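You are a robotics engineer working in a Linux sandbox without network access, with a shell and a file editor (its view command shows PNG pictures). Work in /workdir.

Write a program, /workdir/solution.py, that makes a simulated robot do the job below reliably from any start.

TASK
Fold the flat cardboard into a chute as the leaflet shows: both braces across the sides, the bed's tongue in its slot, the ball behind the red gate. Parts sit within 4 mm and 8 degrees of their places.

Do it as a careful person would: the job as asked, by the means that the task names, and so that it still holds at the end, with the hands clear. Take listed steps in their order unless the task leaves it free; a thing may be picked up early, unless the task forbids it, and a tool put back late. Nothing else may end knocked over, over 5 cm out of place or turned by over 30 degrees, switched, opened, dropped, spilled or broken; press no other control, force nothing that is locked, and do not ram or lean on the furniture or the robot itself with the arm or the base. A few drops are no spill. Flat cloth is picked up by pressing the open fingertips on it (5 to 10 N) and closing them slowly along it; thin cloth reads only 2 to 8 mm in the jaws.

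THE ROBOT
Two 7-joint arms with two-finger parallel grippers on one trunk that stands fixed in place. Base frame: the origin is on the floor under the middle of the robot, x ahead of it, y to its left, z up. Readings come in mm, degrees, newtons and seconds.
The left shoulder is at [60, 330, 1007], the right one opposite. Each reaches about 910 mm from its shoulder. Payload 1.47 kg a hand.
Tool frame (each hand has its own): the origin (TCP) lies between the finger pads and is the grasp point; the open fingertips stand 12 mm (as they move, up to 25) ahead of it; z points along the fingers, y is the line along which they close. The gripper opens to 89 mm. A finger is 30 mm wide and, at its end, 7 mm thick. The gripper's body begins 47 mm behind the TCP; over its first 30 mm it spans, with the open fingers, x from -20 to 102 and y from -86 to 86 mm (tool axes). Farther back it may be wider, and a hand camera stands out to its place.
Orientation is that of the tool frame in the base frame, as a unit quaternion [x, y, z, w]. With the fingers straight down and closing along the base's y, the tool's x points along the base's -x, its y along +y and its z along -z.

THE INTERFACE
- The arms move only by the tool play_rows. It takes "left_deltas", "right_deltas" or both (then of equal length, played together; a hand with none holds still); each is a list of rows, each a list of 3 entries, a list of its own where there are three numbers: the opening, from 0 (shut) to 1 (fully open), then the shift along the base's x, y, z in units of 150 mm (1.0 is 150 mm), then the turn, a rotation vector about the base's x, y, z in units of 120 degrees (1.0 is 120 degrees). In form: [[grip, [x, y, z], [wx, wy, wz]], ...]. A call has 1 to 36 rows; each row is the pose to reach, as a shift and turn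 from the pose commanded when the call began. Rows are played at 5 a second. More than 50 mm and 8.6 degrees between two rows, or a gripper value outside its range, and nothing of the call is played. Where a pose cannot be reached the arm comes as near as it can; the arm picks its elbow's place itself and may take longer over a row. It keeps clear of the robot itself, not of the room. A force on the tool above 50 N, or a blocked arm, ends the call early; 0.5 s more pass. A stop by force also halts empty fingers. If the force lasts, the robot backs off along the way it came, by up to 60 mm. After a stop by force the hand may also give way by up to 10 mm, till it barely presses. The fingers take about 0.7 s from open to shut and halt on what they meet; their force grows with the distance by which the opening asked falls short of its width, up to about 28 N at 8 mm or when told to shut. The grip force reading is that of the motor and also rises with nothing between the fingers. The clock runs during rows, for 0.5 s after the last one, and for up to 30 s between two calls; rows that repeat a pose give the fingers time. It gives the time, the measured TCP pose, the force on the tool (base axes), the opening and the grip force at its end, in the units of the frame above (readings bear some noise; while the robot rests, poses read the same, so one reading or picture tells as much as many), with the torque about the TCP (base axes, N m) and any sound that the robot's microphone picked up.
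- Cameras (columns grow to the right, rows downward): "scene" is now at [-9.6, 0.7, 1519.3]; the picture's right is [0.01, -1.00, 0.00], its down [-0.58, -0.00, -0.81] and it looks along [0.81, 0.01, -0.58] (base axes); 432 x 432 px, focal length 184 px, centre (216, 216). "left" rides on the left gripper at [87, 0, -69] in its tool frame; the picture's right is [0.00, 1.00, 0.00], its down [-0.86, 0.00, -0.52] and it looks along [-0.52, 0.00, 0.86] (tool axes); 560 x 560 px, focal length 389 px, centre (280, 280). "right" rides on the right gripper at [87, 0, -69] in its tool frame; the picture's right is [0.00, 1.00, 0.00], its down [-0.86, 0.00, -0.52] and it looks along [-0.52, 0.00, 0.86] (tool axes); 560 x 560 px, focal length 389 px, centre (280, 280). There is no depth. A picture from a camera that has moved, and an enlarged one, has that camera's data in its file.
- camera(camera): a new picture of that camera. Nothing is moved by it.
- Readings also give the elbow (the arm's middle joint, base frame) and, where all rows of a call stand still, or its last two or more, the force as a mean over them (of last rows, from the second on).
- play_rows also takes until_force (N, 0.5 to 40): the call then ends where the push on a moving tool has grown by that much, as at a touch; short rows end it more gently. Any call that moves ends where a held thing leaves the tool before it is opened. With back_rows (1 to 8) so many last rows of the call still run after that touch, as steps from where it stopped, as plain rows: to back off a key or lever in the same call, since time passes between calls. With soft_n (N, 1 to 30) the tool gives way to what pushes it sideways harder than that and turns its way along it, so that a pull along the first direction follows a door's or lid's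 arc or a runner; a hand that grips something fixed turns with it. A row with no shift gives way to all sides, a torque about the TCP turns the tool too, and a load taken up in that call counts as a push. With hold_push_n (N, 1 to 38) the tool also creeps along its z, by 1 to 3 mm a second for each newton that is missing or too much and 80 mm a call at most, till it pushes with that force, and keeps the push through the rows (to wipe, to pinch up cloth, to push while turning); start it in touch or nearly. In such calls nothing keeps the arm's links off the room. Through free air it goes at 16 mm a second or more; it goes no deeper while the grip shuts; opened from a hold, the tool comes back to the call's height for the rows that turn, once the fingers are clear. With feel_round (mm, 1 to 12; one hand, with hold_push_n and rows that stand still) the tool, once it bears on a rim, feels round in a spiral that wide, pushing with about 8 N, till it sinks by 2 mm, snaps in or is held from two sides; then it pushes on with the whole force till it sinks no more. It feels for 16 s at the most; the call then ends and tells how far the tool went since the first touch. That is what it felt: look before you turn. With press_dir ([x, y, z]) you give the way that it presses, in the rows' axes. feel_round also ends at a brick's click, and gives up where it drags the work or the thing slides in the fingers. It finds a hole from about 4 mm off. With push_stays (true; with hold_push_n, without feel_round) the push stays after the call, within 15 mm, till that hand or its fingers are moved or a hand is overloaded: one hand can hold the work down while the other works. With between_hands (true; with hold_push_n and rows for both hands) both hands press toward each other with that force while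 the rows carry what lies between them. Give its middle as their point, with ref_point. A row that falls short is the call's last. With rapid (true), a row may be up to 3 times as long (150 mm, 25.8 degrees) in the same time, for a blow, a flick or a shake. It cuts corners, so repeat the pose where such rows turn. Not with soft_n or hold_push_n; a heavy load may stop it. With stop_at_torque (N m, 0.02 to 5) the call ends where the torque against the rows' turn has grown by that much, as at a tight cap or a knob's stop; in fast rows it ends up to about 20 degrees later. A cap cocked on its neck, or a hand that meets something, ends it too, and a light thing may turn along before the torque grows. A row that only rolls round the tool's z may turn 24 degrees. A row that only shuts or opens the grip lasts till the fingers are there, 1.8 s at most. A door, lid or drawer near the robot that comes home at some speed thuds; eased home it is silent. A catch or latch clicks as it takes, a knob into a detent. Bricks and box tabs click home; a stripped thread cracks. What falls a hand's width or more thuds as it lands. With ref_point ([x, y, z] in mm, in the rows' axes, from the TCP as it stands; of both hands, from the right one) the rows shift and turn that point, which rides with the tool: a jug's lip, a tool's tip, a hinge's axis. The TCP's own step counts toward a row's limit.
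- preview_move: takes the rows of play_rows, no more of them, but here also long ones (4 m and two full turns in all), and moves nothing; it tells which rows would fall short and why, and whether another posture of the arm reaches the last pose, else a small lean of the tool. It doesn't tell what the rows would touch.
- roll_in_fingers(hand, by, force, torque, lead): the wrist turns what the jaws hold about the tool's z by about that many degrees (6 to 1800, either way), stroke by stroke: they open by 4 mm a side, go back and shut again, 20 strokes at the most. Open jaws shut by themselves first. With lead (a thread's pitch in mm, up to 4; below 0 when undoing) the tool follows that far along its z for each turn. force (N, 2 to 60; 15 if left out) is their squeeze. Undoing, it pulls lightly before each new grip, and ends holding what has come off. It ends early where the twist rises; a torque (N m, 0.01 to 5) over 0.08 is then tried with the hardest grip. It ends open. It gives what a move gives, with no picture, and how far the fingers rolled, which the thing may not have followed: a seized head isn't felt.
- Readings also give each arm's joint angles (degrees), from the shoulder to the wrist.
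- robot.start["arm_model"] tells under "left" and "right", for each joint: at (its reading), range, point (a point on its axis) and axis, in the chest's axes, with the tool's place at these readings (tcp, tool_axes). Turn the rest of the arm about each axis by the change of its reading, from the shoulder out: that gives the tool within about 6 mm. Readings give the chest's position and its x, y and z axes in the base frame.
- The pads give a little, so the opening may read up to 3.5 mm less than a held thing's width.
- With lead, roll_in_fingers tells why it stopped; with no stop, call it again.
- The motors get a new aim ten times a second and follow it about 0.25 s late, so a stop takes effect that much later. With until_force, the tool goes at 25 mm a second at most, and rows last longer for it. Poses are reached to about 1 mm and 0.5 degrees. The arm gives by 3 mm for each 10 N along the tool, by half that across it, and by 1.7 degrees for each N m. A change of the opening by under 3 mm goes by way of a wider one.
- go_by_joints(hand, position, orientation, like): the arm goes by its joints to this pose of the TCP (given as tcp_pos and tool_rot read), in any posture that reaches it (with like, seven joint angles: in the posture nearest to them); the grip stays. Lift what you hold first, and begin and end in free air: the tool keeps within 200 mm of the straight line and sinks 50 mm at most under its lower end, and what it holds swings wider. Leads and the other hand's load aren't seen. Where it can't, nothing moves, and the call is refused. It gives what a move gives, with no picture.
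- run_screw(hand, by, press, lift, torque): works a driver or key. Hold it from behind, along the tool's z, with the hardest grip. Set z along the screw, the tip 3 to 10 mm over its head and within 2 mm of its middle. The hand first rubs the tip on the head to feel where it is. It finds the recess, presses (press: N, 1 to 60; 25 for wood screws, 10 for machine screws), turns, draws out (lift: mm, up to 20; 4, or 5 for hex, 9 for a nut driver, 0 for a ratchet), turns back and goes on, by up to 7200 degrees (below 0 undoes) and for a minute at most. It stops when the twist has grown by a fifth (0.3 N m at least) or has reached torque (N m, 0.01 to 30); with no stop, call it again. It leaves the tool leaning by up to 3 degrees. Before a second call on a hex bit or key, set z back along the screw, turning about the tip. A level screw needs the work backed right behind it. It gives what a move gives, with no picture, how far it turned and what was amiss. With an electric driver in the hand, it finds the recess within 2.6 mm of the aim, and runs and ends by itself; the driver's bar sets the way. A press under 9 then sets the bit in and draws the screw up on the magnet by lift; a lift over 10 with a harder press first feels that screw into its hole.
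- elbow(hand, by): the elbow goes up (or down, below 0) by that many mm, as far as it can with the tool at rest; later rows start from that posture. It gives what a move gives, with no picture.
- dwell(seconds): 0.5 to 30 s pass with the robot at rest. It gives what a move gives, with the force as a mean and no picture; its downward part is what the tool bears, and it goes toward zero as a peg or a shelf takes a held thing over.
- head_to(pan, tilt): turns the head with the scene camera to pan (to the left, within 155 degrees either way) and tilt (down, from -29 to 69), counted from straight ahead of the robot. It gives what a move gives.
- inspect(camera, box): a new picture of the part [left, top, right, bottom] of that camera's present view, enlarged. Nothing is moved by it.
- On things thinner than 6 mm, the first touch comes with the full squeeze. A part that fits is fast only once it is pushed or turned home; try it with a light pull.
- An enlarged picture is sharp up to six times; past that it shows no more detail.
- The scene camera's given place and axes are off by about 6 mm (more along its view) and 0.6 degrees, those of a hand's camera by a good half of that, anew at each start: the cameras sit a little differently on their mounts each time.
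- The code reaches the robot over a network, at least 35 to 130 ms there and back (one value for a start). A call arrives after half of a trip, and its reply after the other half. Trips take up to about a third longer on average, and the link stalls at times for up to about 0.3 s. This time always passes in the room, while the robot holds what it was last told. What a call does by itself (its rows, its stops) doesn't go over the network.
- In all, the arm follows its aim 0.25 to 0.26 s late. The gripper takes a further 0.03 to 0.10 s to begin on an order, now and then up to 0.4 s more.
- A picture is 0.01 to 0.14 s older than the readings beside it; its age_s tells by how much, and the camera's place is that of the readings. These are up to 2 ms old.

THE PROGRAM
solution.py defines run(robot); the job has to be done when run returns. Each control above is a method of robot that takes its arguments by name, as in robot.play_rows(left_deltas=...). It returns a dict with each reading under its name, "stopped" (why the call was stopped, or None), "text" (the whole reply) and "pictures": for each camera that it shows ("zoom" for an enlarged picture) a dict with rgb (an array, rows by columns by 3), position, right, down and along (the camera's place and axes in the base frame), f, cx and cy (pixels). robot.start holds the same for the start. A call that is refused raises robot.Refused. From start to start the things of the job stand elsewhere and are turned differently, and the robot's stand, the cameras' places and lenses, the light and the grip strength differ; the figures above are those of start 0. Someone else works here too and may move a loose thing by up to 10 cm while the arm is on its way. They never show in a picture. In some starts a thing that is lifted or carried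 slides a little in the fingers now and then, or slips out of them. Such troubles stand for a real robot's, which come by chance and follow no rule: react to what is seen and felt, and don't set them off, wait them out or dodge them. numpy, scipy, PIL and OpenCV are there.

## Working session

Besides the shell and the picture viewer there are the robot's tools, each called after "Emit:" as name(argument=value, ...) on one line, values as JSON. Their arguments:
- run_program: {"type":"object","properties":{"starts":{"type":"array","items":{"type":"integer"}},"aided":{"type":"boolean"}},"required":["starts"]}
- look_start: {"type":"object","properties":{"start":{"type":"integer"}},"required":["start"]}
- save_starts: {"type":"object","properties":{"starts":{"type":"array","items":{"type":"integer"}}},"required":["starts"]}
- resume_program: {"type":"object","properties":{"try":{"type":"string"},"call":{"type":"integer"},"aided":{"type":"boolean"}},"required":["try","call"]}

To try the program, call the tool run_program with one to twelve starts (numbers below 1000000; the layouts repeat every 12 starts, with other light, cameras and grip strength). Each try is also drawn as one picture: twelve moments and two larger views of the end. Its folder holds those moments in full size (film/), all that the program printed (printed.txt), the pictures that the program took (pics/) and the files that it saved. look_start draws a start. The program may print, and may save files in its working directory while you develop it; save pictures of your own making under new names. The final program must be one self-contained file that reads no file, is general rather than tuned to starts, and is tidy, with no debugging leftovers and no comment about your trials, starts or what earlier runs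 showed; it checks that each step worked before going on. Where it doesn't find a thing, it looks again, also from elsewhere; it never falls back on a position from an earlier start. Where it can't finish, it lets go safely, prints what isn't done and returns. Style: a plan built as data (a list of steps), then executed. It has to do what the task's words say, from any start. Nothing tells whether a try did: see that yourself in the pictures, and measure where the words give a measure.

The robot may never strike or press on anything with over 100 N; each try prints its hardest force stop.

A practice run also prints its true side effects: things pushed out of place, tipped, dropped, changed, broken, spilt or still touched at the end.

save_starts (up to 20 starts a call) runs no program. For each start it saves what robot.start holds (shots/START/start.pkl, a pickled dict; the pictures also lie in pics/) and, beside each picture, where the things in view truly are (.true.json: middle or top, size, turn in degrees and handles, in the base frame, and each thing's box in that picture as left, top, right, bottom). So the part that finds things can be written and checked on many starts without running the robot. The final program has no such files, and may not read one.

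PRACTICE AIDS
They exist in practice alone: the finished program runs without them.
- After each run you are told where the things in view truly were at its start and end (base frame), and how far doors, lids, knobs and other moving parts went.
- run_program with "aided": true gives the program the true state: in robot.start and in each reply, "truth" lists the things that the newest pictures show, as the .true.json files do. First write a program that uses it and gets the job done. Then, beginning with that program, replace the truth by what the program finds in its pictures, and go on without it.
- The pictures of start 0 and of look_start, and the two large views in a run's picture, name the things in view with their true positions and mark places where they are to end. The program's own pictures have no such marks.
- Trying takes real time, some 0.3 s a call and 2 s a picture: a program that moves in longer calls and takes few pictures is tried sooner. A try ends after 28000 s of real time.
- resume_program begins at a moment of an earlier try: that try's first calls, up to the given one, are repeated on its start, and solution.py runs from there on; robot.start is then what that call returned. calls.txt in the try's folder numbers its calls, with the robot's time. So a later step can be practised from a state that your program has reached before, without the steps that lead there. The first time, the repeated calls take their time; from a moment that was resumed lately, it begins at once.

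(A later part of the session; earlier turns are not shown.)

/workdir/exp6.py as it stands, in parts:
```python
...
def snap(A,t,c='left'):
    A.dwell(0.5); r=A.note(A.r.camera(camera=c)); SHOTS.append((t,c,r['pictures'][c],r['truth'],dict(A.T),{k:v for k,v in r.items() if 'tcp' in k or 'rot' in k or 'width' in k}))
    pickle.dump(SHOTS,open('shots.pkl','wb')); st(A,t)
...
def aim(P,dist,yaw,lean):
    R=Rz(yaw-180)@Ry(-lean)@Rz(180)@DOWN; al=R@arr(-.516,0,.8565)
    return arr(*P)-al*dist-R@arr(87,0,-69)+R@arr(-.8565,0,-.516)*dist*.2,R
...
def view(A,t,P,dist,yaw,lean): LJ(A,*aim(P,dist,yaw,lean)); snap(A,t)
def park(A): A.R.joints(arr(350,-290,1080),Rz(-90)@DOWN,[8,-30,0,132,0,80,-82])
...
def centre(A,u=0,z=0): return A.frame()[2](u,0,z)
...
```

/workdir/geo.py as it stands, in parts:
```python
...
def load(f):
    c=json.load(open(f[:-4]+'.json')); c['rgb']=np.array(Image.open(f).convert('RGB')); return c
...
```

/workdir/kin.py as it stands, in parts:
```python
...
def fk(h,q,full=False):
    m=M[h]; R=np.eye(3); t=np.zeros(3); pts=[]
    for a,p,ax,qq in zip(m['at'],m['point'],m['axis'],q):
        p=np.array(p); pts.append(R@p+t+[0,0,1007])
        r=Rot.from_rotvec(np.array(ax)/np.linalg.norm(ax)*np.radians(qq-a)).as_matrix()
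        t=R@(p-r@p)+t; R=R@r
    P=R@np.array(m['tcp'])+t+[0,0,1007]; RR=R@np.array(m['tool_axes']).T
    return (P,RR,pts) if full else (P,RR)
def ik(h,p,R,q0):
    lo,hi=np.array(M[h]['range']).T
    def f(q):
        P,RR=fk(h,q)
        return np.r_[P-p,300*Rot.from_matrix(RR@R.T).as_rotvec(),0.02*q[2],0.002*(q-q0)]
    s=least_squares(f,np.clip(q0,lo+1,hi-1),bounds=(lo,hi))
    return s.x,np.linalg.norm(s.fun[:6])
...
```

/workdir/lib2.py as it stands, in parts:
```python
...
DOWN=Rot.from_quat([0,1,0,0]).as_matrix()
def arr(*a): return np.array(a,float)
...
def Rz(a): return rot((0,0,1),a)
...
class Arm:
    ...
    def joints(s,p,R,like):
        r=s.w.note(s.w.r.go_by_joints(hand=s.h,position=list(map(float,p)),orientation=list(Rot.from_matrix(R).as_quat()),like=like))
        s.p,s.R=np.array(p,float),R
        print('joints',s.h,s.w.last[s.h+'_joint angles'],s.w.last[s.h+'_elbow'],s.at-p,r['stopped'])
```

```bash
cd /workdir; ls; cat lib2.py; cat solution.py; cat last.sh
```

```text
__pycache__
exp1.py
exp2.py
exp3.py
exp4.py
exp5.py
exp6.py
geo.py
k1.py
k2.py
k3.py
k4.py
kin.py
last.sh
lib.py
lib2.py
m.png
m2.png
m_left.png
m_right.png
m_scene.png
mont.py
o1.py
o2.py
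pics
runs
shots
solution.py
start0
t_bed.py
tr.py
import numpy as np, math
from scipy.spatial.transform import Rotation as Rot
np.set_printoptions(precision=1,suppress=True,linewidth=200)
DOWN=Rot.from_quat([0,1,0,0]).as_matrix()
def arr(*a): return np.array(a,float)
def rot(ax,a): return Rot.from_rotvec(np.array(ax,float)/np.linalg.norm(ax)*a,degrees=True).as_matrix()
def Rx(a): return rot((1,0,0),a)
def Ry(a): return rot((0,1,0),a)
def Rz(a): return rot((0,0,1),a)
def tiplen(w): return np.interp(w,[0,20,45,66,78,88.7],[24.4,24.8,23.0,19.8,16.8,12.5])
class World:
    def __init__(s,robot):
        s.r=robot; s.last=robot.start; s.T={}; s.note(robot.start)
        s.L=Arm(s,'left'); s.R=Arm(s,'right')
    def note(s,r):
        if 'left_tcp_pos' in r: s.last=r
        for t in r.get('truth',[]): s.T[t['name']]=t
        return r
    def cam(s,c): return s.note(s.r.camera(camera=c))['pictures'][c]
    def dwell(s,t): s.note(s.r.dwell(seconds=t))
    def look(s,t,c='left',parts=()):
        s.cam(c); T=s.T; k=T['fold-up chute']; a=s.L
        print('%-9s'%t,'L',a.at,a.F,a.width,'elb',int(s.last['left_elbow'][2]),'|',k['centre'],k['yaw'],k['tilt'],[T[n]['now'] for n in ('fold-up chute '+x for x in('near side','far side','back wall','long bed')) if n in T],*[(T[p]['centre'],T[p]['yaw'],T[p]['tilt']) for p in parts if p in T])
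    def frame(s):
        T=s.T; c=T['fold-up chute']; o=np.array(c['centre'],float)
        d=o-T['fold-up chute back wall']['pivot']; y=np.degrees(np.arctan2(d[1],d[0]))
        y=np.clip(y,c['yaw']-.5,c['yaw']+.5); o[2]=740; C=Rz(y)
        return o,C,lambda u,v,z:o+C@arr(u,v,z)
class Arm:
    def __init__(s,w,h): s.w,s.h=w,h; s.sync(); s.g=s.width
    @property
    def at(s): return np.array(s.w.last[s.h+'_tcp_pos'],float)
    @property
    def F(s): return np.array(s.w.last[s.h+'_wrist_force'],float)
    @property
    def width(s): return s.w.last[s.h+'_width']
    def sync(s): s.p=s.at; s.R=Rot.from_quat(s.w.last[s.h+'_tool_rot']).as_matrix()
    def play(s,poses,**kw):
        while poses:
            c,poses=poses[:36],poses[36:]
            rows=[[float(np.clip(g/88.7,0,1)),list((p-s.p)/150),list(Rot.from_matrix(R@s.R.T).as_rotvec(degrees=True)/120)] for p,R,g in c]
            r=s.w.note(s.w.r.play_rows(**{s.h+'_deltas':rows},**kw)); s.p,s.R,s.g=c[-1]
            short='out of reach' in r['text']
            for l in r['text'].split('\n'):
                if 'reach' in l or 'sound' in l or 'heard' in l: print('  !',l)
            if r['stopped'] or short or 'hold_push_n' in kw: s.sync()
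            if r['stopped'] or short:
                if 'as much as was asked' not in (r['stopped'] or ''): print('  STOP',r['stopped'])
                return r['stopped'] or 'short'
    def path(s,way,step=40,turn=8,hold=0,**kw):
        p,R,g=s.p,s.R,s.g; out=[]
        for w in way:
            w=list(w)+[None]*3
            p1=p if w[0] is None else np.array(w[0],float); R1=R if w[1] is None else w[1]; g1=g if w[2] is None else w[2]
            rv=Rot.from_matrix(R1@R.T).as_rotvec()
            n=max(1,math.ceil(max(np.linalg.norm(p1-p)/step,np.degrees(np.linalg.norm(rv))/turn)))
            out+=[(p+(p1-p)*i/n,Rot.from_rotvec(rv*i/n).as_matrix()@R,g+(g1-g)*i/n) for i in range(1,n+1)]
            p,R,g=p1,R1,g1
        return s.play(out+out[-1:]*hold,**kw)
    def move(s,p=None,R=None,g=None,**kw): return s.path([(p,R,g)],**kw)
    def shift(s,d,**kw): return s.move(s.p+d,**kw)
    def joints(s,p,R,like):
        r=s.w.note(s.w.r.go_by_joints(hand=s.h,position=list(map(float,p)),orientation=list(Rot.from_matrix(R).as_quat()),like=like))
        s.p,s.R=np.array(p,float),R
        print('joints',s.h,s.w.last[s.h+'_joint angles'],s.w.last[s.h+'_elbow'],s.at-p,r['stopped'])
import sys; sys.path.insert(0,'/workdir')
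from exp6 import *
def run(robot):
    A=World(robot); L,H=A.L,A.R
    first_half(A); bed_over(A)
    A.dwell(5); snap(A,'down','right')
    squeeze(A,w=56)
    o,C,W=A.frame()
    for k in range(9):
        L.move(L.p-C[:,0]*5,step=2,hold_push_n=4,press_dir=[0,0,-1]); A.cam('right'); look(A,'drag %d'%(5*k+5))
    A.dwell(3)
    L.shift([0,0,40],step=4); A.cam('right'); look(A,'lifted')
#!/bin/bash
d=$(ls -d /workdir/runs/* | sort -V | tail -${1:-1} | head -1); echo $d; cat $d/log.txt $d/printed.txt 2>/dev/null | sed -e 's/; the commanded pose.*//' -e 's/\.0\([],]\)/\1/g' -e 's/  */ /g' | cut -c1-${2:-180}
```

```bash
cd /workdir; cat exp6.py; cat runs/037_start10/log.txt | cut -c1-400 | tail -20
```

```text
import sys,pickle
from lib2 import *
sys.stdout=open('log.txt','w',buffering=1)
cs=lambda a:np.cos(np.radians(a)); sn=lambda a:np.sin(np.radians(a))
SHOTS=[]
def settle(A,a): A.dwell(1.0); a.sync()
def snap(A,t,c='left'):
    A.dwell(0.5); r=A.note(A.r.camera(camera=c)); SHOTS.append((t,c,r['pictures'][c],r['truth'],dict(A.T),{k:v for k,v in r.items() if 'tcp' in k or 'rot' in k or 'width' in k}))
    pickle.dump(SHOTS,open('shots.pkl','wb')); st(A,t)
def st(A,t,parts=()):
    T=A.T; k=T['fold-up chute']; a=A.L
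    print('%-9s'%t,'L',a.at,a.F,a.width,'|',k['centre'],k['yaw'],k['tilt'],[T[n]['now'] for n in ('fold-up chute '+x for x in('near side','far side','back wall','long bed')) if n in T],*[(T[p]['centre'],T[p]['yaw'],T[p]['tilt']) for p in parts if p in T])
def look(A,t,parts=(),c='left'): A.cam(c); st(A,t,parts)
def aim(P,dist,yaw,lean):
    R=Rz(yaw-180)@Ry(-lean)@Rz(180)@DOWN; al=R@arr(-.516,0,.8565)
    return arr(*P)-al*dist-R@arr(87,0,-69)+R@arr(-.8565,0,-.516)*dist*.2,R
def LJ(A,p,R):
    yaw=np.degrees(np.arctan2(R[0,1]*-1,R[1,1]))%360; b=np.degrees(np.arctan2(330-p[1],p[0]-60))
    A.L.joints(p,R,[b,0,0,110,0,60,np.clip(yaw-180+b,-170,170)])
def view(A,t,P,dist,yaw,lean): LJ(A,*aim(P,dist,yaw,lean)); snap(A,t)
def park(A): A.R.joints(arr(350,-290,1080),Rz(-90)@DOWN,[8,-30,0,132,0,80,-82])
def ready(A): A.R.joints(arr(500,-20,980),Rx(45)@Rz(-90)@DOWN,[23,10,0,115,57,51,-104])
def hold(A,u,v,F=28):
    o,C,W=A.frame(); H=A.R
    Rh=C@Ry(45)@DOWN; off=Rh@arr(-13,0,24.4)
    H.path([(W(u,v,90)-off,Rh,0),(W(u,v,12)-off,Rh)],hold=1)
    H.move(W(u,v,-6)-off,Rh,until_force=5)
    H.move(hold=4,hold_push_n=F,press_dir=[0,0,-1],push_stays=True); print('hold',C.T@(H.at+off-o),H.F,A.last['right_elbow'])
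def unhold(A,up=(0,-80,130)):
    H=A.R; H.sync(); H.shift([0,0,20],step=7); settle(A,H); H.shift(up)
def prelift(A,u0=-350,a1=75):
    o,C,W=A.frame(); L=A.L; R=C@DOWN; t=tiplen(72)
    LJ(A,W(u0,0,180),R); L.move(W(u0,0,t+6),g=72,hold=1)
    L.move(W(u0,0,t-6),until_force=3)
    L.shift([0,0,tiplen(52)-t-0.3],g=55,hold=1); L.move(g=47,hold=2); print('pinch',L.at,L.F,L.width)
    p0,R0,g=L.p,L.R,L.g; V=C[:,1]; H1=W(-130,0,1.5)
    pose=lambda a:(H1+rot(V,a)@(p0-H1),rot(V,a)@R0,g)
    L.play([pose(a) for a in np.linspace(0,a1,20)[1:]])
    A.dwell(8); L.move(g=75,hold=2)
    L.path([(L.p+[0,0,60],),(W(-200,0,300),R0)])
def grip_wall(A,d=58,depth=13):
    L=A.L; o,C,W=A.frame(); a=A.T['fold-up chute back wall']['now']
    Q=C@Ry(a); P=W(-130,0,1.5)+Q@arr(-d,0,0); R=Q@DOWN; n=Q[:,2]
    LJ(A,P+n*130,R); L.move(P+n*(22-depth),g=75,step=20,hold=1)
    L.move(g=30,hold=4); print('wall',L.at,L.F,L.width,A.last['left_gripper_force'])
    return o,C
def roll(A,o,C,s,a,wait=10):
    L=A.L; p1,R,g=L.p,L.R,L.g; U=C[:,0]
    P=o+s*28*C[:,1]+[0,0,1.5]; out=[]
    for k in np.linspace(0,a,int(a/6)+2)[1:]:
        Q=rot(U,-s*k); out.append((P+Q@(p1-P)+[0,0,3*min(1,k/30)],Q@R,g))
    L.play(out+out[-1:]*wait+out[::-1][1:]+[(p1,R,g)])
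def centre(A,u=0,z=0): return A.frame()[2](u,0,z)
def prefold(A):
    L=A.L; b=(arr(*A.T['tall brace']['centre'])+A.T['red gate']['centre'])/2
    ready(A); hold(A,75,0); prelift(A); unhold(A); ready(A)
    view(A,'creased',centre(A,-130),400,180,25)
    o,C=grip_wall(A); roll(A,o,C,-1,50)
    o2=arr(np.clip(o[0]-50,520,555),max(o[1],b[1]+310),740); C2=Rz(-90); Q=C2@C.T
    L.move(o2+Q@(L.p-o)+[0,0,1],Q@L.R,step=15,turn=2); L.shift([0,0,-1])
    roll(A,o2,C2,1,43)
    L.move(g=75,hold=2); L.shift(-L.R[:,2]*100); view(A,'rolled',o2+[0,60,0],400,180,20)
def fold(A,s,u=-30):
    L=A.L; view(A,'held',centre(A,-50),330,180,10); o,C,W=A.frame()
    th0=A.T['fold-up chute '+('near' if s<0 else 'far')+' side']['now']
    r=121-0.343*(u-6+130)
    R=C@Rz(-90-s*10)@DOWN
    tcp=lambda r,z:W(u,s*(28+r+15),z+24.4)
    L.path([(tcp(r*cs(th0)+8,170),R,0),(tcp(r*cs(th0)+8,3),R),(tcp(r*cs(th0)+1,3),R)])
    for a,b in [(th0,30),(30,45),(45,60)]:
        L.play([(tcp(r*cs(t)-1-5*(t-th0)/(60-th0),3+0.85*r*(sn(t)-sn(th0))),R,0) for t in np.linspace(a,b,7)[1:]]); look(A,'arc%d'%b); print(A.R.F)
    L.move(tcp(0,58),step=8)
    L.move(tcp(-45,58),step=8,until_force=2.5); look(A,'limit')
    A.dwell(12)
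    L.path([(tcp(35,70),),(tcp(50,180),)],step=15); look(A,'released')
def squeeze(A,lead=104,w=58,z=23):
    H=A.R; o,C,W=A.frame()
    R=C@Ry(45)@DOWN; tcp=lambda u,z,w:W(u,0,z)-R@arr(15,0,tiplen(w))
    H.path([(tcp(170,110,88.7),R,88.7),(tcp(145,z,88.7),)])
    H.move(tcp(lead,z,88.7),step=6)
    H.play([(tcp(lead,z,k),R,k) for k in list(np.linspace(85,w,8))+[w,w]]); print('squeeze',H.width,A.last['right_gripper_force'])
def unsqueeze(A):
    H=A.R; H.move(H.p+H.R[:,2]*3,g=72,hold=1); H.shift(-H.R[:,2]*120)
PL={'tall brace':(67,35,-34,25,-100,3,110),'low brace':(30,22,-32.5,15,10,3,73),'red gate':(65,22,-32.5,45,-55,64.5,96)}
def pick(A,name):
    h,tilt,v,dz=PL[name][:4]; b=A.T[name]
    view(A,'part',b['centre'],230,240,10); b=A.T[name]
    B=Rz(b['yaw']); top=arr(*b['centre'][:2],b['foot_top_z'][1]); L=A.L
    R=B@Ry(-tilt)@Rz(180)@DOWN; p=top+B@arr(v,0,-dz)-R@arr(15,0,24.4)
    LJ(A,p+[0,0,dz+70],R); L.move(g=26); snap(A,'above')
    L.move(p,step=15,hold=1); L.move(g=0,hold=3); look(A,'gripped',[name])
    rel=(R.T@(top-[0,0,h]-p),R.T@B)
    L.move(p+[0,0,16],step=4); L.move(p+[0,0,110]); look(A,'lifted',[name])
    return rel
def insert(A,name,rel):
    h,tilt,v,dz,u,z0,z1=PL[name]; o,C,W=A.frame(); L=A.L
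    R=C@Rz(90)@rel[1].T; tcp=lambda z:W(u,0,z)-R@rel[0]
    L.move(tcp(z1+40),R); snap(A,'hover'); o,C,W=A.frame(); R=C@Rz(90)@rel[1].T
    L.move(tcp(z1+20),R,hold=1)
    r=L.move(tcp(z0),step=5,until_force=6); look(A,'in',[name])
    L.move(g=20,hold=2); L.path([(L.p-L.R[:,2]*40,),(L.p-L.R[:,2]*40+[0,0,150],)]); look(A,'left it',[name])
def press(A,name):
    h,tilt,v,dz,u,z0,z1=PL[name]; o,C,W=A.frame(); L=A.L
    LJ(A,W(u,0,220),C@Rz(-90)@DOWN); L.move(g=0); L.move(W(u,0,z0+h+24.4+25),hold=1)
    L.move(W(u,0,z0+h+24.4-4),step=4,until_force=6); print('pressed',L.at[2]-740-24.4-z0-h); look(A,'pressed',[name])
    L.move(W(u,0,220),g=0)
def carry(A,name,rel):
    o,C,W=A.frame(); R=C@Rz(90)@rel[1].T; LJ(A,W(PL[name][4],0,190)-R@rel[0],R); snap(A,'carried')
def first_half(A):
    L,H=A.L,A.R
    park(A); view(A,'s0',(640,200,740),480,180,31); c=centre(A)
    view(A,'s1',centre(A,-40),330,270,0); view(A,'s2',centre(A,-20),300,180,25); view(A,'s3',centre(A,-20),300,120,10)
    view(A,'b0',(620,-100,750),420,225,25)
    prefold(A)
    hold(A,80,12); fold(A,-1); unhold(A,(0,0,10)); hold(A,80,-12); fold(A,1); unhold(A); park(A)
    view(A,'folded',centre(A,-40),350,180,15); view(A,'folded',centre(A,-40),350,250,0)
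    rel=pick(A,'tall brace'); carry(A,'tall brace',rel); ready(A); squeeze(A); look(A,'squeezed')
    insert(A,'tall brace',rel); unsqueeze(A); park(A)
    view(A,'tall in',centre(A,-40),330,250,0); press(A,'tall brace')
    rel=pick(A,'low brace'); carry(A,'low brace',rel); insert(A,'low brace',rel)
    view(A,'low in',centre(A,-40),330,250,0); press(A,'low brace')
def bed_over(A):
    L,H=A.L,A.R
    ready(A); hold(A,75,0)
    view(A,'strip',centre(A,-250,60),450,180,20); o,C,W=A.frame(); a0=A.T['fold-up chute back wall']['now']-1.5
    R=C@DOWN; tcp=lambda u,z:W(u-15,0,z+24.4); c,s=cs,sn
    LJ(A,tcp(-130-349*c(a0)-15,349*s(a0)+70),R); L.move(tcp(-130-349*c(a0)-15,349*s(a0)-30),g=6)
    r=lambda a:np.interp(a,[a0,60,90],[347,335,325])
    L.play([(tcp(-130-r(t)*c(t),r(t)*s(t)-30),R,6) for t in np.linspace(a0,112,36)]); look(A,'112')
    L.play([(tcp(-100-200*c(t),81+200*s(t)),L.R,6) for t in np.linspace(112,140,12)],)
    H.sync(); H.shift([0,0,14],step=5); H.shift([0,-170,60]); settle(A,H)
    r=lambda t:np.interp(t,[140,190],[200,150])
    L.play([(tcp(-100-r(t)*c(t),81+r(t)*s(t)),L.R,6) for t in np.linspace(140,190,24)],)
    L.shift([0,0,-40],step=4,until_force=3); A.cam('right'); look(A,'down')
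joints right [47.4, -12.9, -29.8, 121.2, -4.7, 70.5, -145.9] [67.8, -364.6, 1304.4] [111.5  74.  -68.1] stopped (right hand): the arm was blocked (forearm on something outside); the commanded pose is now the measured one
joints left [22.4, -24.4, -1.9, 127.6, -14.9, 48.5, 27.7] [-8.0, 362.7, 1295.2] [ 0.2  0.4 -0.1] None
s0        L [ 505.8  200.5 1116.3] [ 0.2 -0.5 -0.6] 88.9 | [623.0, 193.0, 741.0] -88.0 0 [0.0, 0.0, -0.0]
joints left [11.7, 18.3, -5.6, 90.2, 1.8, 71.7, 95.9] [201.6, 306.0, 1271.1] [ 0.3  0.9 -0. ] None
s1        L [621.9 260.2 987.8] [1.2 0.2 0.7] 88.9 | [623.0, 193.0, 741.0] -88.0 0 [0.0, 0.0, -0.0, 0.0]
joints left [25.6, -6.6, -10.9, 137.0, -17.3, 26.2, 28.4] [79.4, 329.4, 1304.6] [0.1 0.  0.1] None
s2        L [544.8 212.8 945.3] [ 0.3 -0.3  0. ] 88.9 | [623.0, 193.0, 741.0] -88.0 0 [0.0, 0.0, -0.0, 0.0]
joints left [7.9, 13.1, -0.8, 103.8, 9.9, 57.2, -57.8] [176.5, 312.1, 1280.4] [ 0.7 -0.2  0.1] None
s3        L [612.  231.9 958.6] [0.6 0.2 0.1] 88.9 | [623.0, 193.0, 741.0] -88.0 0 [0.0, 0.0, -0.0, 0.0]
```

Emit:
look_start(start=10)

```text
time: 0.0
left_tcp_pos: [449.0, 224.4, 1082.2]
left_tool_rot: [0.0, 1.0, 0.0, 0.0]
left_wrist_force: [-0.7, 0.2, -0.7]
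left_ft_torque: [0.02, -0.01, 0.0]
left_width: 88.9
left_gripper_force: 0.0
left_joint angles: [85.2, -29.8, -53.8, 112.1, -23.6, 86.9, -143.2]
left_elbow: [91.5, 450.5, 1277.2]
right_tcp_pos: [481.3, -215.7, 998.0]
right_tool_rot: [0.0, 1.0, 0.0, 0.0]
right_wrist_force: [-0.3, -0.3, 0.1]
right_ft_torque: [0.04, 0.01, 0.01]
right_width: 89.0
right_gripper_force: 0.1
right_joint angles: [54.1, -9.3, -36.6, 119.8, -6.0, 67.7, -159.9]
right_elbow: [80.7, -351.0, 1302.8]
chest position: [-0.1, 0.0, 1007.0]
chest axes: [[1.0, 0.0, 0.0], [0.0, 1.0, 0.0], [0.0, 0.0, 1.0]]
head pan, tilt: [4.2, 53.2]
pictures: runs/038_start10/pics/000_scene.png, runs/038_start10/pics/000_right.png, runs/038_start10/pics/000_left.png
```

```bash
cd /workdir; ls shots/10 shots/10/pics; cat kin.py; cat geo.py; cat mont.py; ls runs/037_start10 runs/037_start10/film
```

```text
shots/10:
pics
start.pkl

shots/10/pics:
000_left.json
000_left.png
000_left.true.json
000_right.json
000_right.png
000_right.true.json
000_scene.json
000_scene.png
000_scene.true.json
import numpy as np, pickle
from scipy.spatial.transform import Rotation as Rot
from scipy.optimize import least_squares
M=pickle.load(open('/workdir/shots/0/start.pkl','rb'))['arm_model']
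def fk(h,q,full=False):
    m=M[h]; R=np.eye(3); t=np.zeros(3); pts=[]
    for a,p,ax,qq in zip(m['at'],m['point'],m['axis'],q):
        p=np.array(p); pts.append(R@p+t+[0,0,1007])
        r=Rot.from_rotvec(np.array(ax)/np.linalg.norm(ax)*np.radians(qq-a)).as_matrix()
        t=R@(p-r@p)+t; R=R@r
    P=R@np.array(m['tcp'])+t+[0,0,1007]; RR=R@np.array(m['tool_axes']).T
    return (P,RR,pts) if full else (P,RR)
def ik(h,p,R,q0):
    lo,hi=np.array(M[h]['range']).T
    def f(q):
        P,RR=fk(h,q)
        return np.r_[P-p,300*Rot.from_matrix(RR@R.T).as_rotvec(),0.02*q[2],0.002*(q-q0)]
    s=least_squares(f,np.clip(q0,lo+1,hi-1),bounds=(lo,hi))
    return s.x,np.linalg.norm(s.fun[:6])
if __name__=='__main__':
    from lib import *
    np.set_printoptions(precision=0,suppress=True)
    for h,p,R in [('left',[700,260,830],Rz(180)@DOWN),('left',[780,160,765],Rz(180)@DOWN),('left',[820,160,765],Ry(-15)@Rz(180)@DOWN),('right',[690,110,765],Rx(45)@Rz(-90)@DOWN),('right',[751,-122,820],Rz(-180)@DOWN)]:
        q,e=ik(h,np.array(p),R,np.array([20,20,0,90,0,70,0.])); print(h,p,q,round(e,1),fk(h,q,True)[2][3])
import json, numpy as np, cv2
from PIL import Image
def load(f):
    c=json.load(open(f[:-4]+'.json')); c['rgb']=np.array(Image.open(f).convert('RGB')); return c
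def proj(c,P):
    d=np.asarray(P,float)-c['position']; z=d@np.array(c['along'])
    return np.stack([c['cx']+c['f']*(d@np.array(c['right']))/z, c['cy']+c['f']*(d@np.array(c['down']))/z],-1)
def ortho(c,o,a,b,ra,rb,s=3,grid=10):
    A,B=np.meshgrid(np.arange(ra[0],ra[1],1/s),np.arange(rb[1],rb[0],-1/s))
    P=np.array(o)+A[...,None]*a+B[...,None]*b
    uv=proj(c,P).astype(np.float32)-0.5
    im=cv2.remap(c['rgb'],uv[...,0],uv[...,1],cv2.INTER_CUBIC)
    if grid:
        g=im.copy()
        for x in range(int(np.ceil(ra[0]/grid)*grid),int(ra[1]),grid):
            X=int(round((x-ra[0])*s)); cv2.line(g,(X,0),(X,g.shape[0]),(0,0,255) if x%50==0 else (80,80,80),1)
            if x%20==0: cv2.putText(im,str(x),(X,12),0,0.4,(255,255,0));cv2.putText(g,str(x),(X,12),0,0.4,(255,255,0))
        for y in range(int(np.ceil(rb[0]/grid)*grid),int(rb[1]),grid):
            Y=int(round((rb[1]-y)*s)); cv2.line(g,(0,Y),(g.shape[1],Y),(0,0,255) if y%50==0 else (80,80,80),1)
            if y%20==0: cv2.putText(im,str(y),(0,Y),0,0.4,(255,255,0));cv2.putText(g,str(y),(0,Y),0,0.4,(255,255,0))
        im=(0.6*im+0.4*g).astype(np.uint8)
    return im
import sys
from PIL import Image, ImageDraw
def mont(fs,out,cols=3,sz=560):
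    n=len(fs); W=Image.new('RGB',(sz*cols,sz*((n+cols-1)//cols)))
    for i,f in enumerate(fs):
        im=Image.open(f).convert('RGB').resize((sz,sz),Image.LANCZOS)
        ImageDraw.Draw(im).text((3,3),'/'.join(f.split('/')[-3:]),fill=(255,255,0))
        W.paste(im,(sz*(i%cols),sz*(i//cols)))
    W.save(out)
if __name__=='__main__': mont(sys.argv[4:],sys.argv[1],int(sys.argv[2]),int(sys.argv[3]))
runs/037_start10:
calls.txt
film
film.png
log.txt
pics
printed.txt
shots.pkl
solution.py

runs/037_start10/film:
00_0s.png
01_0s.png
02_6s.png
03_6s.png
04_6s.png
05_6s.png
06_13s.png
07_13s.png
08_13s.png
09_13s.png
10_17s.png
11_17s.png
```

```bash
cd /workdir; python mont.py m.png 3 520 runs/038_start10/pics/000_scene.png runs/038_start10/pics/000_right.png runs/037_start10/film/02_6s.png
```

```text
(no output)
```

View /workdir/m.png

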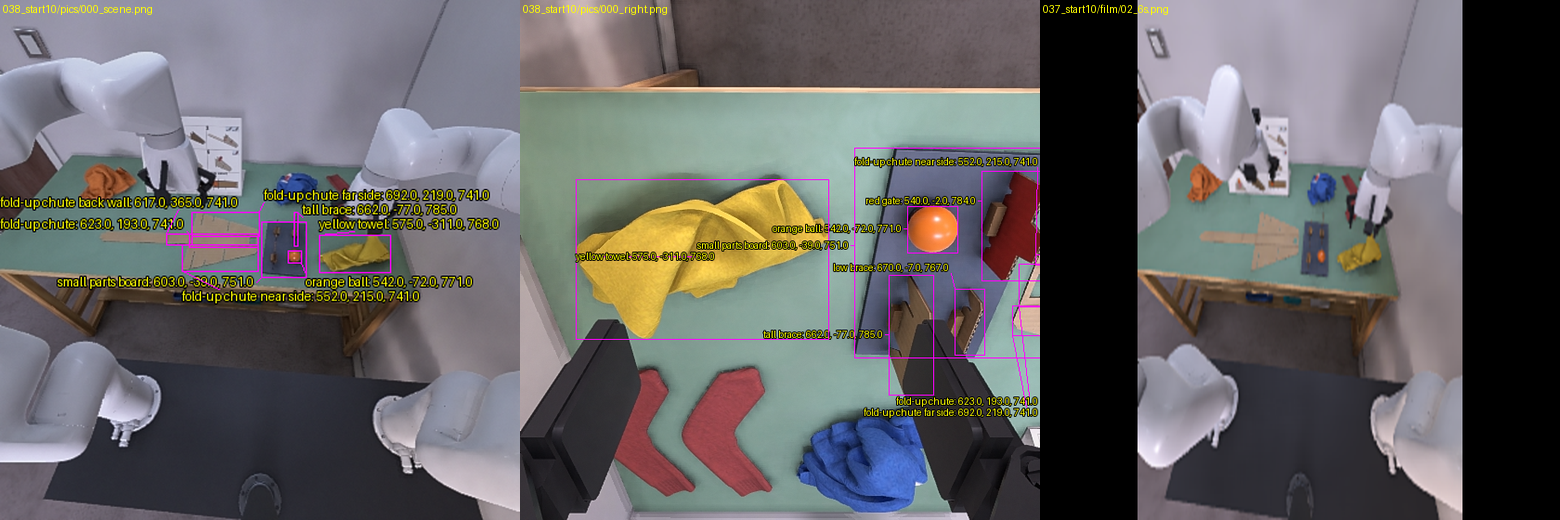

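```bash
cd /workdir; cat > k5.py <<'E'
from kin import *
from lib2 import *
np.set_printoptions(precision=0,suppress=True)
for p in [(350,-290,1080),(380,-270,1150),(330,-280,1000),(300,-290,950),(400,-260,1200),(420,-260,1100),(300,-285,1050)]:
    q,e=ik('right',np.array(p),Rz(-90)@DOWN,np.array([10,-10,0,120,0,70,-80.])); P,R,pts=fk('right',q,True); print(p,q,round(e,1),pts[3],pts[4],pts[5])
for s in range(12):
    S=pickle.load(open(f'shots/{s}/start.pkl','rb')); print(s,np.array(S['right_joint angles']),np.array(S['right_elbow']),np.array(S['right_tcp_pos']),np.array(S['left_tcp_pos']))
E
python k5.py
```

```text
(350, -290, 1080) [  8. -36.  -0. 130.  -0.  86. -82.] 0.0 [ -69. -348. 1274.] [ 275. -300. 1327.] [ 275. -300. 1327.]
(380, -270, 1150) [ 11. -27.   0. 112.   0.  95. -79.] 0.0 [ -24. -346. 1292.] [ 305. -284. 1397.] [ 305. -284. 1397.]
(330, -280, 1000) [ 10. -41.   0. 146.   0.  75. -80.] 0.0 [ -90. -358. 1263.] [ 255. -294. 1247.] [ 255. -294. 1247.]
(300, -290, 950) [  9. -48.  -0. 158.  -0.  70. -81.] 0.0 [-118. -360. 1243.] [ 225. -302. 1197.] [ 225. -302. 1197.]
(400, -260, 1200) [ 12. -19.   0.  98.   0. 102. -78.] 0.0 [  13. -340. 1301.] [ 326. -275. 1447.] [ 326. -275. 1447.]
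(420, -260, 1100) [ 11. -21.   0. 116.   0.  85. -79.] 0.0 [   4. -341. 1299.] [ 345. -274. 1347.] [ 345. -274. 1347.]
(300, -285, 1050) [ 11. -47.   0. 141.   0.  86. -79.] 0.0 [-116. -363. 1245.] [ 225. -299. 1297.] [ 225. -299. 1297.]
0 [  27.   -5.    3.  114.    0.   72. -150.] [  84. -318. 1304.] [ 451. -104. 1022.] [ 417.  201. 1012.]
1 [  70.  -28.  -48.  128.  -22.   73. -149.] [  62. -444. 1283.] [ 437. -248. 1005.] [ 438.  150. 1054.]
2 [  84.  -26.  -50.  117.  -20.   80. -139.] [  92. -430. 1284.] [ 430. -172. 1054.] [ 440.  145. 1048.]
3 [  83.  -21.  -51.  123.  -17.   71. -141.] [  91. -406. 1294.] [ 435. -157. 1007.] [ 415.  205. 1036.]
4 [  56.  -11.  -26.  114.   -5.   76. -149.] [  73. -350. 1304.] [ 443. -134. 1050.] [ 391.  247. 1078.]
5 [  57.  -18.  -29.  115.   -9.   81. -149.] [  56. -383. 1303.] [ 428. -176. 1078.] [ 429.  174. 1059.]
6 [  54.  -24.  -30.  126.  -12.   75. -150.] [  34. -410. 1292.] [ 413. -210. 1031.] [ 426.  181. 1027.]
7 [  83.  -24.  -50.  120.  -18.   77. -140.] [  84. -424. 1290.] [ 431. -168. 1038.] [489. 216. 992.]
8 [  62.  -22.  -35.  125.  -13.   73. -147.] [  55. -402. 1293.] [ 422. -190. 1022.] [464. 265. 994.]
9 [-66. -38.  56. 128.  32.  78. 156.] [  38. -165. 1254.] [ 438. -305.  999.] [ 457.   75. 1038.]
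10 [  54.   -9.  -37.  120.   -6.   68. -160.] [  81. -351. 1303.] [ 481. -216.  998.] [ 449.  224. 1082.]
11 [  61.  -23.  -22.  119.   -9.   83. -139.] [  42. -404. 1292.] [ 370. -129. 1080.] [ 418.  200. 1057.]
```

```bash
cd /workdir; python - <<'E'
s=open('exp6.py').read()
s=s.replace("def park(A): A.R.joints(arr(350,-290,1080),Rz(-90)@DOWN,[8,-30,0,132,0,80,-82])","def park(A): A.R.joints(arr(410,-260,1100),Rz(-90)@DOWN,[-8,-22,18,117,7,85,-82])")
s=s.replace("    park(A); view(A,'s0',(640,200,740),480,180,31); c=centre(A)","    view(A,'s0',(640,200,740),480,180,31); H.joints(arr(520,-130,1000),Rz(180)@DOWN,[20,0,0,110,0,70,20]); snap(A,'rb','right'); park(A); c=centre(A)")
open('exp6.py','w').write(s)
E
```

```text
(no output)
```

Emit:
run_program(starts=[10], aided=true)

```text
start 10: the program crashed; ended at 24 s after 17 calls; force stops 0; side effects: none; picture: runs/039_start10/film.png
truly, at the start (base frame, mm): fold-up chute middle [623.0, 193.0, 741.0], turned -88.0 degrees; tall brace middle [662.0, -77.0, 785.0], turned -2.0 degrees; low brace middle [670.0, -7.0, 767.0], turned -2.0 degrees; red gate middle [540.0, -2.0, 784.0], turned -2.0 degrees; orange ball middle [542.0, -72.0, 771.0], turned -92.0 degrees; yellow towel middle [575.0, -311.0, 768.0]; small parts board middle [603.0, -39.0, 751.0], turned -92.0 degrees; fold-up chute near side middle [552.0, 215.0, 741.0], turned to 0.0 degrees (shut 90.0, open 0.0); fold-up chute back wall middle [617.0, 365.0, 741.0], turned to -0.0 degrees (shut 90.0, open 0.0); fold-up chute far side middle [692.0, 219.0, 741.0], turned to 0.0 degrees (shut 90.0, open 0.0)
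truly, at the end (base frame, mm): fold-up chute middle [623.0, 193.0, 741.0], turned -88.0 degrees; tall brace middle [662.0, -77.0, 785.0], turned -2.0 degrees; orange ball middle [542.0, -72.0, 771.0], turned -92.0 degrees; fold-up chute near side middle [552.0, 215.0, 741.0], turned to 0.0 degrees (shut 90.0, open 0.0); fold-up chute far side middle [692.0, 219.0, 741.0], turned to 0.0 degrees (shut 90.0, open 0.0); fold-up chute back wall middle [617.0, 365.0, 741.0], turned to -0.0 degrees (shut 90.0, open 0.0); small parts board middle [603.0, -39.0, 751.0], turned -92.0 degrees; fold-up chute long bed middle [612.0, 535.0, 741.0], turned to 0.0 degrees (shut 109.0, open 0.0); yellow towel middle [575.0, -311.0, 768.0]; chute leaflet middle [973.0, 367.0, 873.0], turned -89.0 degrees
truly, parts that move: fold-up chute near side turns from 90 (shut) to 0 (open) degrees: 0 at the start, 0 to 0 on the way, 0 at the end; fold-up chute back wall turns from 90 (shut) to 0 (open) degrees: -0 at the start, -0 to -0 on the way, -0 at the end; fold-up chute far side turns from 90 (shut) to 0 (open) degrees: 0 at the start, 0 to 0 on the way, 0 at the end; fold-up chute long bed turns from 109 (shut) to 0 (open) degrees: 0 at the start, 0 to 0 on the way, 0 at the end
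Traceback (most recent call last):
  File "solution.py", line 5, in run
    first_half(A); bed_over(A)
    ~~~~~~~~~~^^^
  File "/workdir/exp6.py", line 113, in first_half
    view(A,'b0',(620,-100,750),420,225,25)
    ~~~~^^^^^^^^^^^^^^^^^^^^^^^^^^^^^^^^^^
  File "/workdir/exp6.py", line 20, in view
    def view(A,t,P,dist,yaw,lean): LJ(A,*aim(P,dist,yaw,lean)); snap(A,t)
                                   ~~^^^^^^^^^^^^^^^^^^^^^^^^^
  File "/workdir/exp6.py", line 19, in LJ
    A.L.joints(p,R,[b,0,0,110,0,60,np.clip(yaw-180+b,-170,170)])
    ~~~~~~~~~~^^^^^^^^^^^^^^^^^^^^^^^^^^^^^^^^^^^^^^^^^^^^^^^^^^
  File "/workdir/lib2.py", line 63, in joints
    r=s.w.note(s.w.r.go_by_joints(hand=s.h,position=list(map(float,p)),orientation=list(Rot.from_matrix(R).as_quat()),like=like))
               ~~~~~~~~~~~~~~~~~~^^^^^^^^^^^^^^^^^^^^^^^^^^^^^^^^^^^^^^^^^^^^^^^^^^^^^^^^^^^^^^^^^^^^^^^^^^^^^^^^^^^^^^^^^^^^^^^
Refused: it found no way there; nothing moved
```

```bash
cd /workdir; sed -i 's/arr(410,-260,1100),Rz(-90)@DOWN,\[-8,-22,18,117,7,85,-82\]/arr(335,-290,1080),Rz(-90)@DOWN,[-10,-38,16,132,9,86,-86]/' exp6.py; grep -n "def park" exp6.py
```

```text
21:def park(A): A.R.joints(arr(335,-290,1080),Rz(-90)@DOWN,[-10,-38,16,132,9,86,-86])
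```

Emit:
run_program(starts=[10], aided=true)

```text
start 10: the program crashed; ended at 24 s after 17 calls; force stops 0; side effects: none; picture: runs/040_start10/film.png
truly, at the start (base frame, mm): fold-up chute middle [623.0, 193.0, 741.0], turned -88.0 degrees; tall brace middle [662.0, -77.0, 785.0], turned -2.0 degrees; low brace middle [670.0, -7.0, 767.0], turned -2.0 degrees; red gate middle [540.0, -2.0, 784.0], turned -2.0 degrees; orange ball middle [542.0, -72.0, 771.0], turned -92.0 degrees; yellow towel middle [575.0, -311.0, 768.0]; small parts board middle [603.0, -39.0, 751.0], turned -92.0 degrees; fold-up chute near side middle [552.0, 215.0, 741.0], turned to 0.0 degrees (shut 90.0, open 0.0); fold-up chute back wall middle [617.0, 365.0, 741.0], turned to -0.0 degrees (shut 90.0, open 0.0); fold-up chute far side middle [692.0, 219.0, 741.0], turned to 0.0 degrees (shut 90.0, open 0.0)
truly, at the end (base frame, mm): fold-up chute middle [623.0, 193.0, 741.0], turned -88.0 degrees; tall brace middle [662.0, -77.0, 785.0], turned -2.0 degrees; orange ball middle [542.0, -72.0, 771.0], turned -92.0 degrees; fold-up chute near side middle [552.0, 215.0, 741.0], turned to 0.0 degrees (shut 90.0, open 0.0); fold-up chute far side middle [692.0, 219.0, 741.0], turned to 0.0 degrees (shut 90.0, open 0.0); fold-up chute back wall middle [617.0, 365.0, 741.0], turned to -0.0 degrees (shut 90.0, open 0.0); small parts board middle [603.0, -39.0, 751.0], turned -92.0 degrees; fold-up chute long bed middle [612.0, 535.0, 741.0], turned to 0.0 degrees (shut 109.0, open 0.0); yellow towel middle [575.0, -311.0, 768.0]; chute leaflet middle [973.0, 367.0, 873.0], turned -89.0 degrees
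truly, parts that move: fold-up chute near side turns from 90 (shut) to 0 (open) degrees: 0 at the start, 0 to 0 on the way, 0 at the end; fold-up chute back wall turns from 90 (shut) to 0 (open) degrees: -0 at the start, -0 to -0 on the way, -0 at the end; fold-up chute far side turns from 90 (shut) to 0 (open) degrees: 0 at the start, 0 to 0 on the way, 0 at the end; fold-up chute long bed turns from 109 (shut) to 0 (open) degrees: 0 at the start, 0 to 0 on the way, 0 at the end
Traceback (most recent call last):
  File "solution.py", line 5, in run
    first_half(A); bed_over(A)
    ~~~~~~~~~~^^^
  File "/workdir/exp6.py", line 113, in first_half
    view(A,'b0',(620,-100,750),420,225,25)
    ~~~~^^^^^^^^^^^^^^^^^^^^^^^^^^^^^^^^^^
  File "/workdir/exp6.py", line 20, in view
    def view(A,t,P,dist,yaw,lean): LJ(A,*aim(P,dist,yaw,lean)); snap(A,t)
                                   ~~^^^^^^^^^^^^^^^^^^^^^^^^^
  File "/workdir/exp6.py", line 19, in LJ
    A.L.joints(p,R,[b,0,0,110,0,60,np.clip(yaw-180+b,-170,170)])
    ~~~~~~~~~~^^^^^^^^^^^^^^^^^^^^^^^^^^^^^^^^^^^^^^^^^^^^^^^^^^
  File "/workdir/lib2.py", line 63, in joints
    r=s.w.note(s.w.r.go_by_joints(hand=s.h,position=list(map(float,p)),orientation=list(Rot.from_matrix(R).as_quat()),like=like))
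               ~~~~~~~~~~~~~~~~~~^^^^^^^^^^^^^^^^^^^^^^^^^^^^^^^^^^^^^^^^^^^^^^^^^^^^^^^^^^^^^^^^^^^^^^^^^^^^^^^^^^^^^^^^^^^^^^^
Refused: it found no way there; nothing moved
```

```bash
cd /workdir; python - <<'E'
import sys
so=sys.stdout
from exp6 import *
sys.stdout=so
print(aim((620,-100,750),420,225,25)[0],aim((620,-100,750),420,140,30)[0])
E
sed -i 's/420,225,25)/420,140,30)/' exp6.py; rm -f log.txt
```

```text
[ 557.2 -162.8 1077.2] [ 530.4  -24.8 1068.2]
```

Emit:
run_program(starts=[10], aided=true)

```text
start 10: the program crashed; ended at 26 s after 20 calls; force stops 0; side effects: none; picture: runs/041_start10/film.png
truly, at the start (base frame, mm): fold-up chute middle [623.0, 193.0, 741.0], turned -88.0 degrees; tall brace middle [662.0, -77.0, 785.0], turned -2.0 degrees; low brace middle [670.0, -7.0, 767.0], turned -2.0 degrees; red gate middle [540.0, -2.0, 784.0], turned -2.0 degrees; orange ball middle [542.0, -72.0, 771.0], turned -92.0 degrees; yellow towel middle [575.0, -311.0, 768.0]; small parts board middle [603.0, -39.0, 751.0], turned -92.0 degrees; fold-up chute near side middle [552.0, 215.0, 741.0], turned to 0.0 degrees (shut 90.0, open 0.0); fold-up chute back wall middle [617.0, 365.0, 741.0], turned to -0.0 degrees (shut 90.0, open 0.0); fold-up chute far side middle [692.0, 219.0, 741.0], turned to 0.0 degrees (shut 90.0, open 0.0)
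truly, at the end (base frame, mm): fold-up chute middle [623.0, 193.0, 741.0], turned -88.0 degrees; tall brace middle [662.0, -77.0, 785.0], turned -2.0 degrees; low brace middle [670.0, -7.0, 767.0], turned -2.0 degrees; red gate middle [540.0, -2.0, 784.0], turned -2.0 degrees; orange ball middle [542.0, -72.0, 771.0], turned -92.0 degrees; small parts board middle [603.0, -39.0, 751.0], turned -92.0 degrees; yellow towel middle [575.0, -311.0, 768.0]; fold-up chute near side middle [552.0, 215.0, 741.0], turned to 0.0 degrees (shut 90.0, open 0.0); fold-up chute far side middle [692.0, 219.0, 741.0], turned to 0.0 degrees (shut 90.0, open 0.0)
truly, parts that move: fold-up chute near side turns from 90 (shut) to 0 (open) degrees: 0 at the start, 0 to 0 on the way, 0 at the end; fold-up chute back wall turns from 90 (shut) to 0 (open) degrees: -0 at the start, -0 to -0 on the way, -0 at the end; fold-up chute far side turns from 90 (shut) to 0 (open) degrees: 0 at the start, 0 to 0 on the way, 0 at the end; fold-up chute long bed turns from 109 (shut) to 0 (open) degrees: 0 at the start, 0 to 0 on the way, 0 at the end
Traceback (most recent call last):
  File "solution.py", line 5, in run
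    first_half(A); bed_over(A)
    ~~~~~~~~~~^^^
  File "/workdir/exp6.py", line 114, in first_half
    prefold(A)
    ~~~~~~~^^^
  File "/workdir/exp6.py", line 56, in prefold
    ready(A); hold(A,75,0); prelift(A); unhold(A); ready(A)
    ~~~~~^^^
  File "/workdir/exp6.py", line 22, in ready
    def ready(A): A.R.joints(arr(500,-20,980),Rx(45)@Rz(-90)@DOWN,[23,10,0,115,57,51,-104])
                  ~~~~~~~~~~^^^^^^^^^^^^^^^^^^^^^^^^^^^^^^^^^^^^^^^^^^^^^^^^^^^^^^^^^^^^^^^
  File "/workdir/lib2.py", line 63, in joints
    r=s.w.note(s.w.r.go_by_joints(hand=s.h,position=list(map(float,p)),orientation=list(Rot.from_matrix(R).as_quat()),like=like))
               ~~~~~~~~~~~~~~~~~~^^^^^^^^^^^^^^^^^^^^^^^^^^^^^^^^^^^^^^^^^^^^^^^^^^^^^^^^^^^^^^^^^^^^^^^^^^^^^^^^^^^^^^^^^^^^^^^
Refused: it found no way there; nothing moved
```

```bash
cd /workdir; sed -i "s/^    prefold(A)$/    view(A,'s4',centre(A,-200),400,180,20); prefold(A)/" exp6.py; grep -n "prefold(A)" exp6.py
```

```text
54:def prefold(A):
114:    view(A,'s4',centre(A,-200),400,180,20); prefold(A)
```

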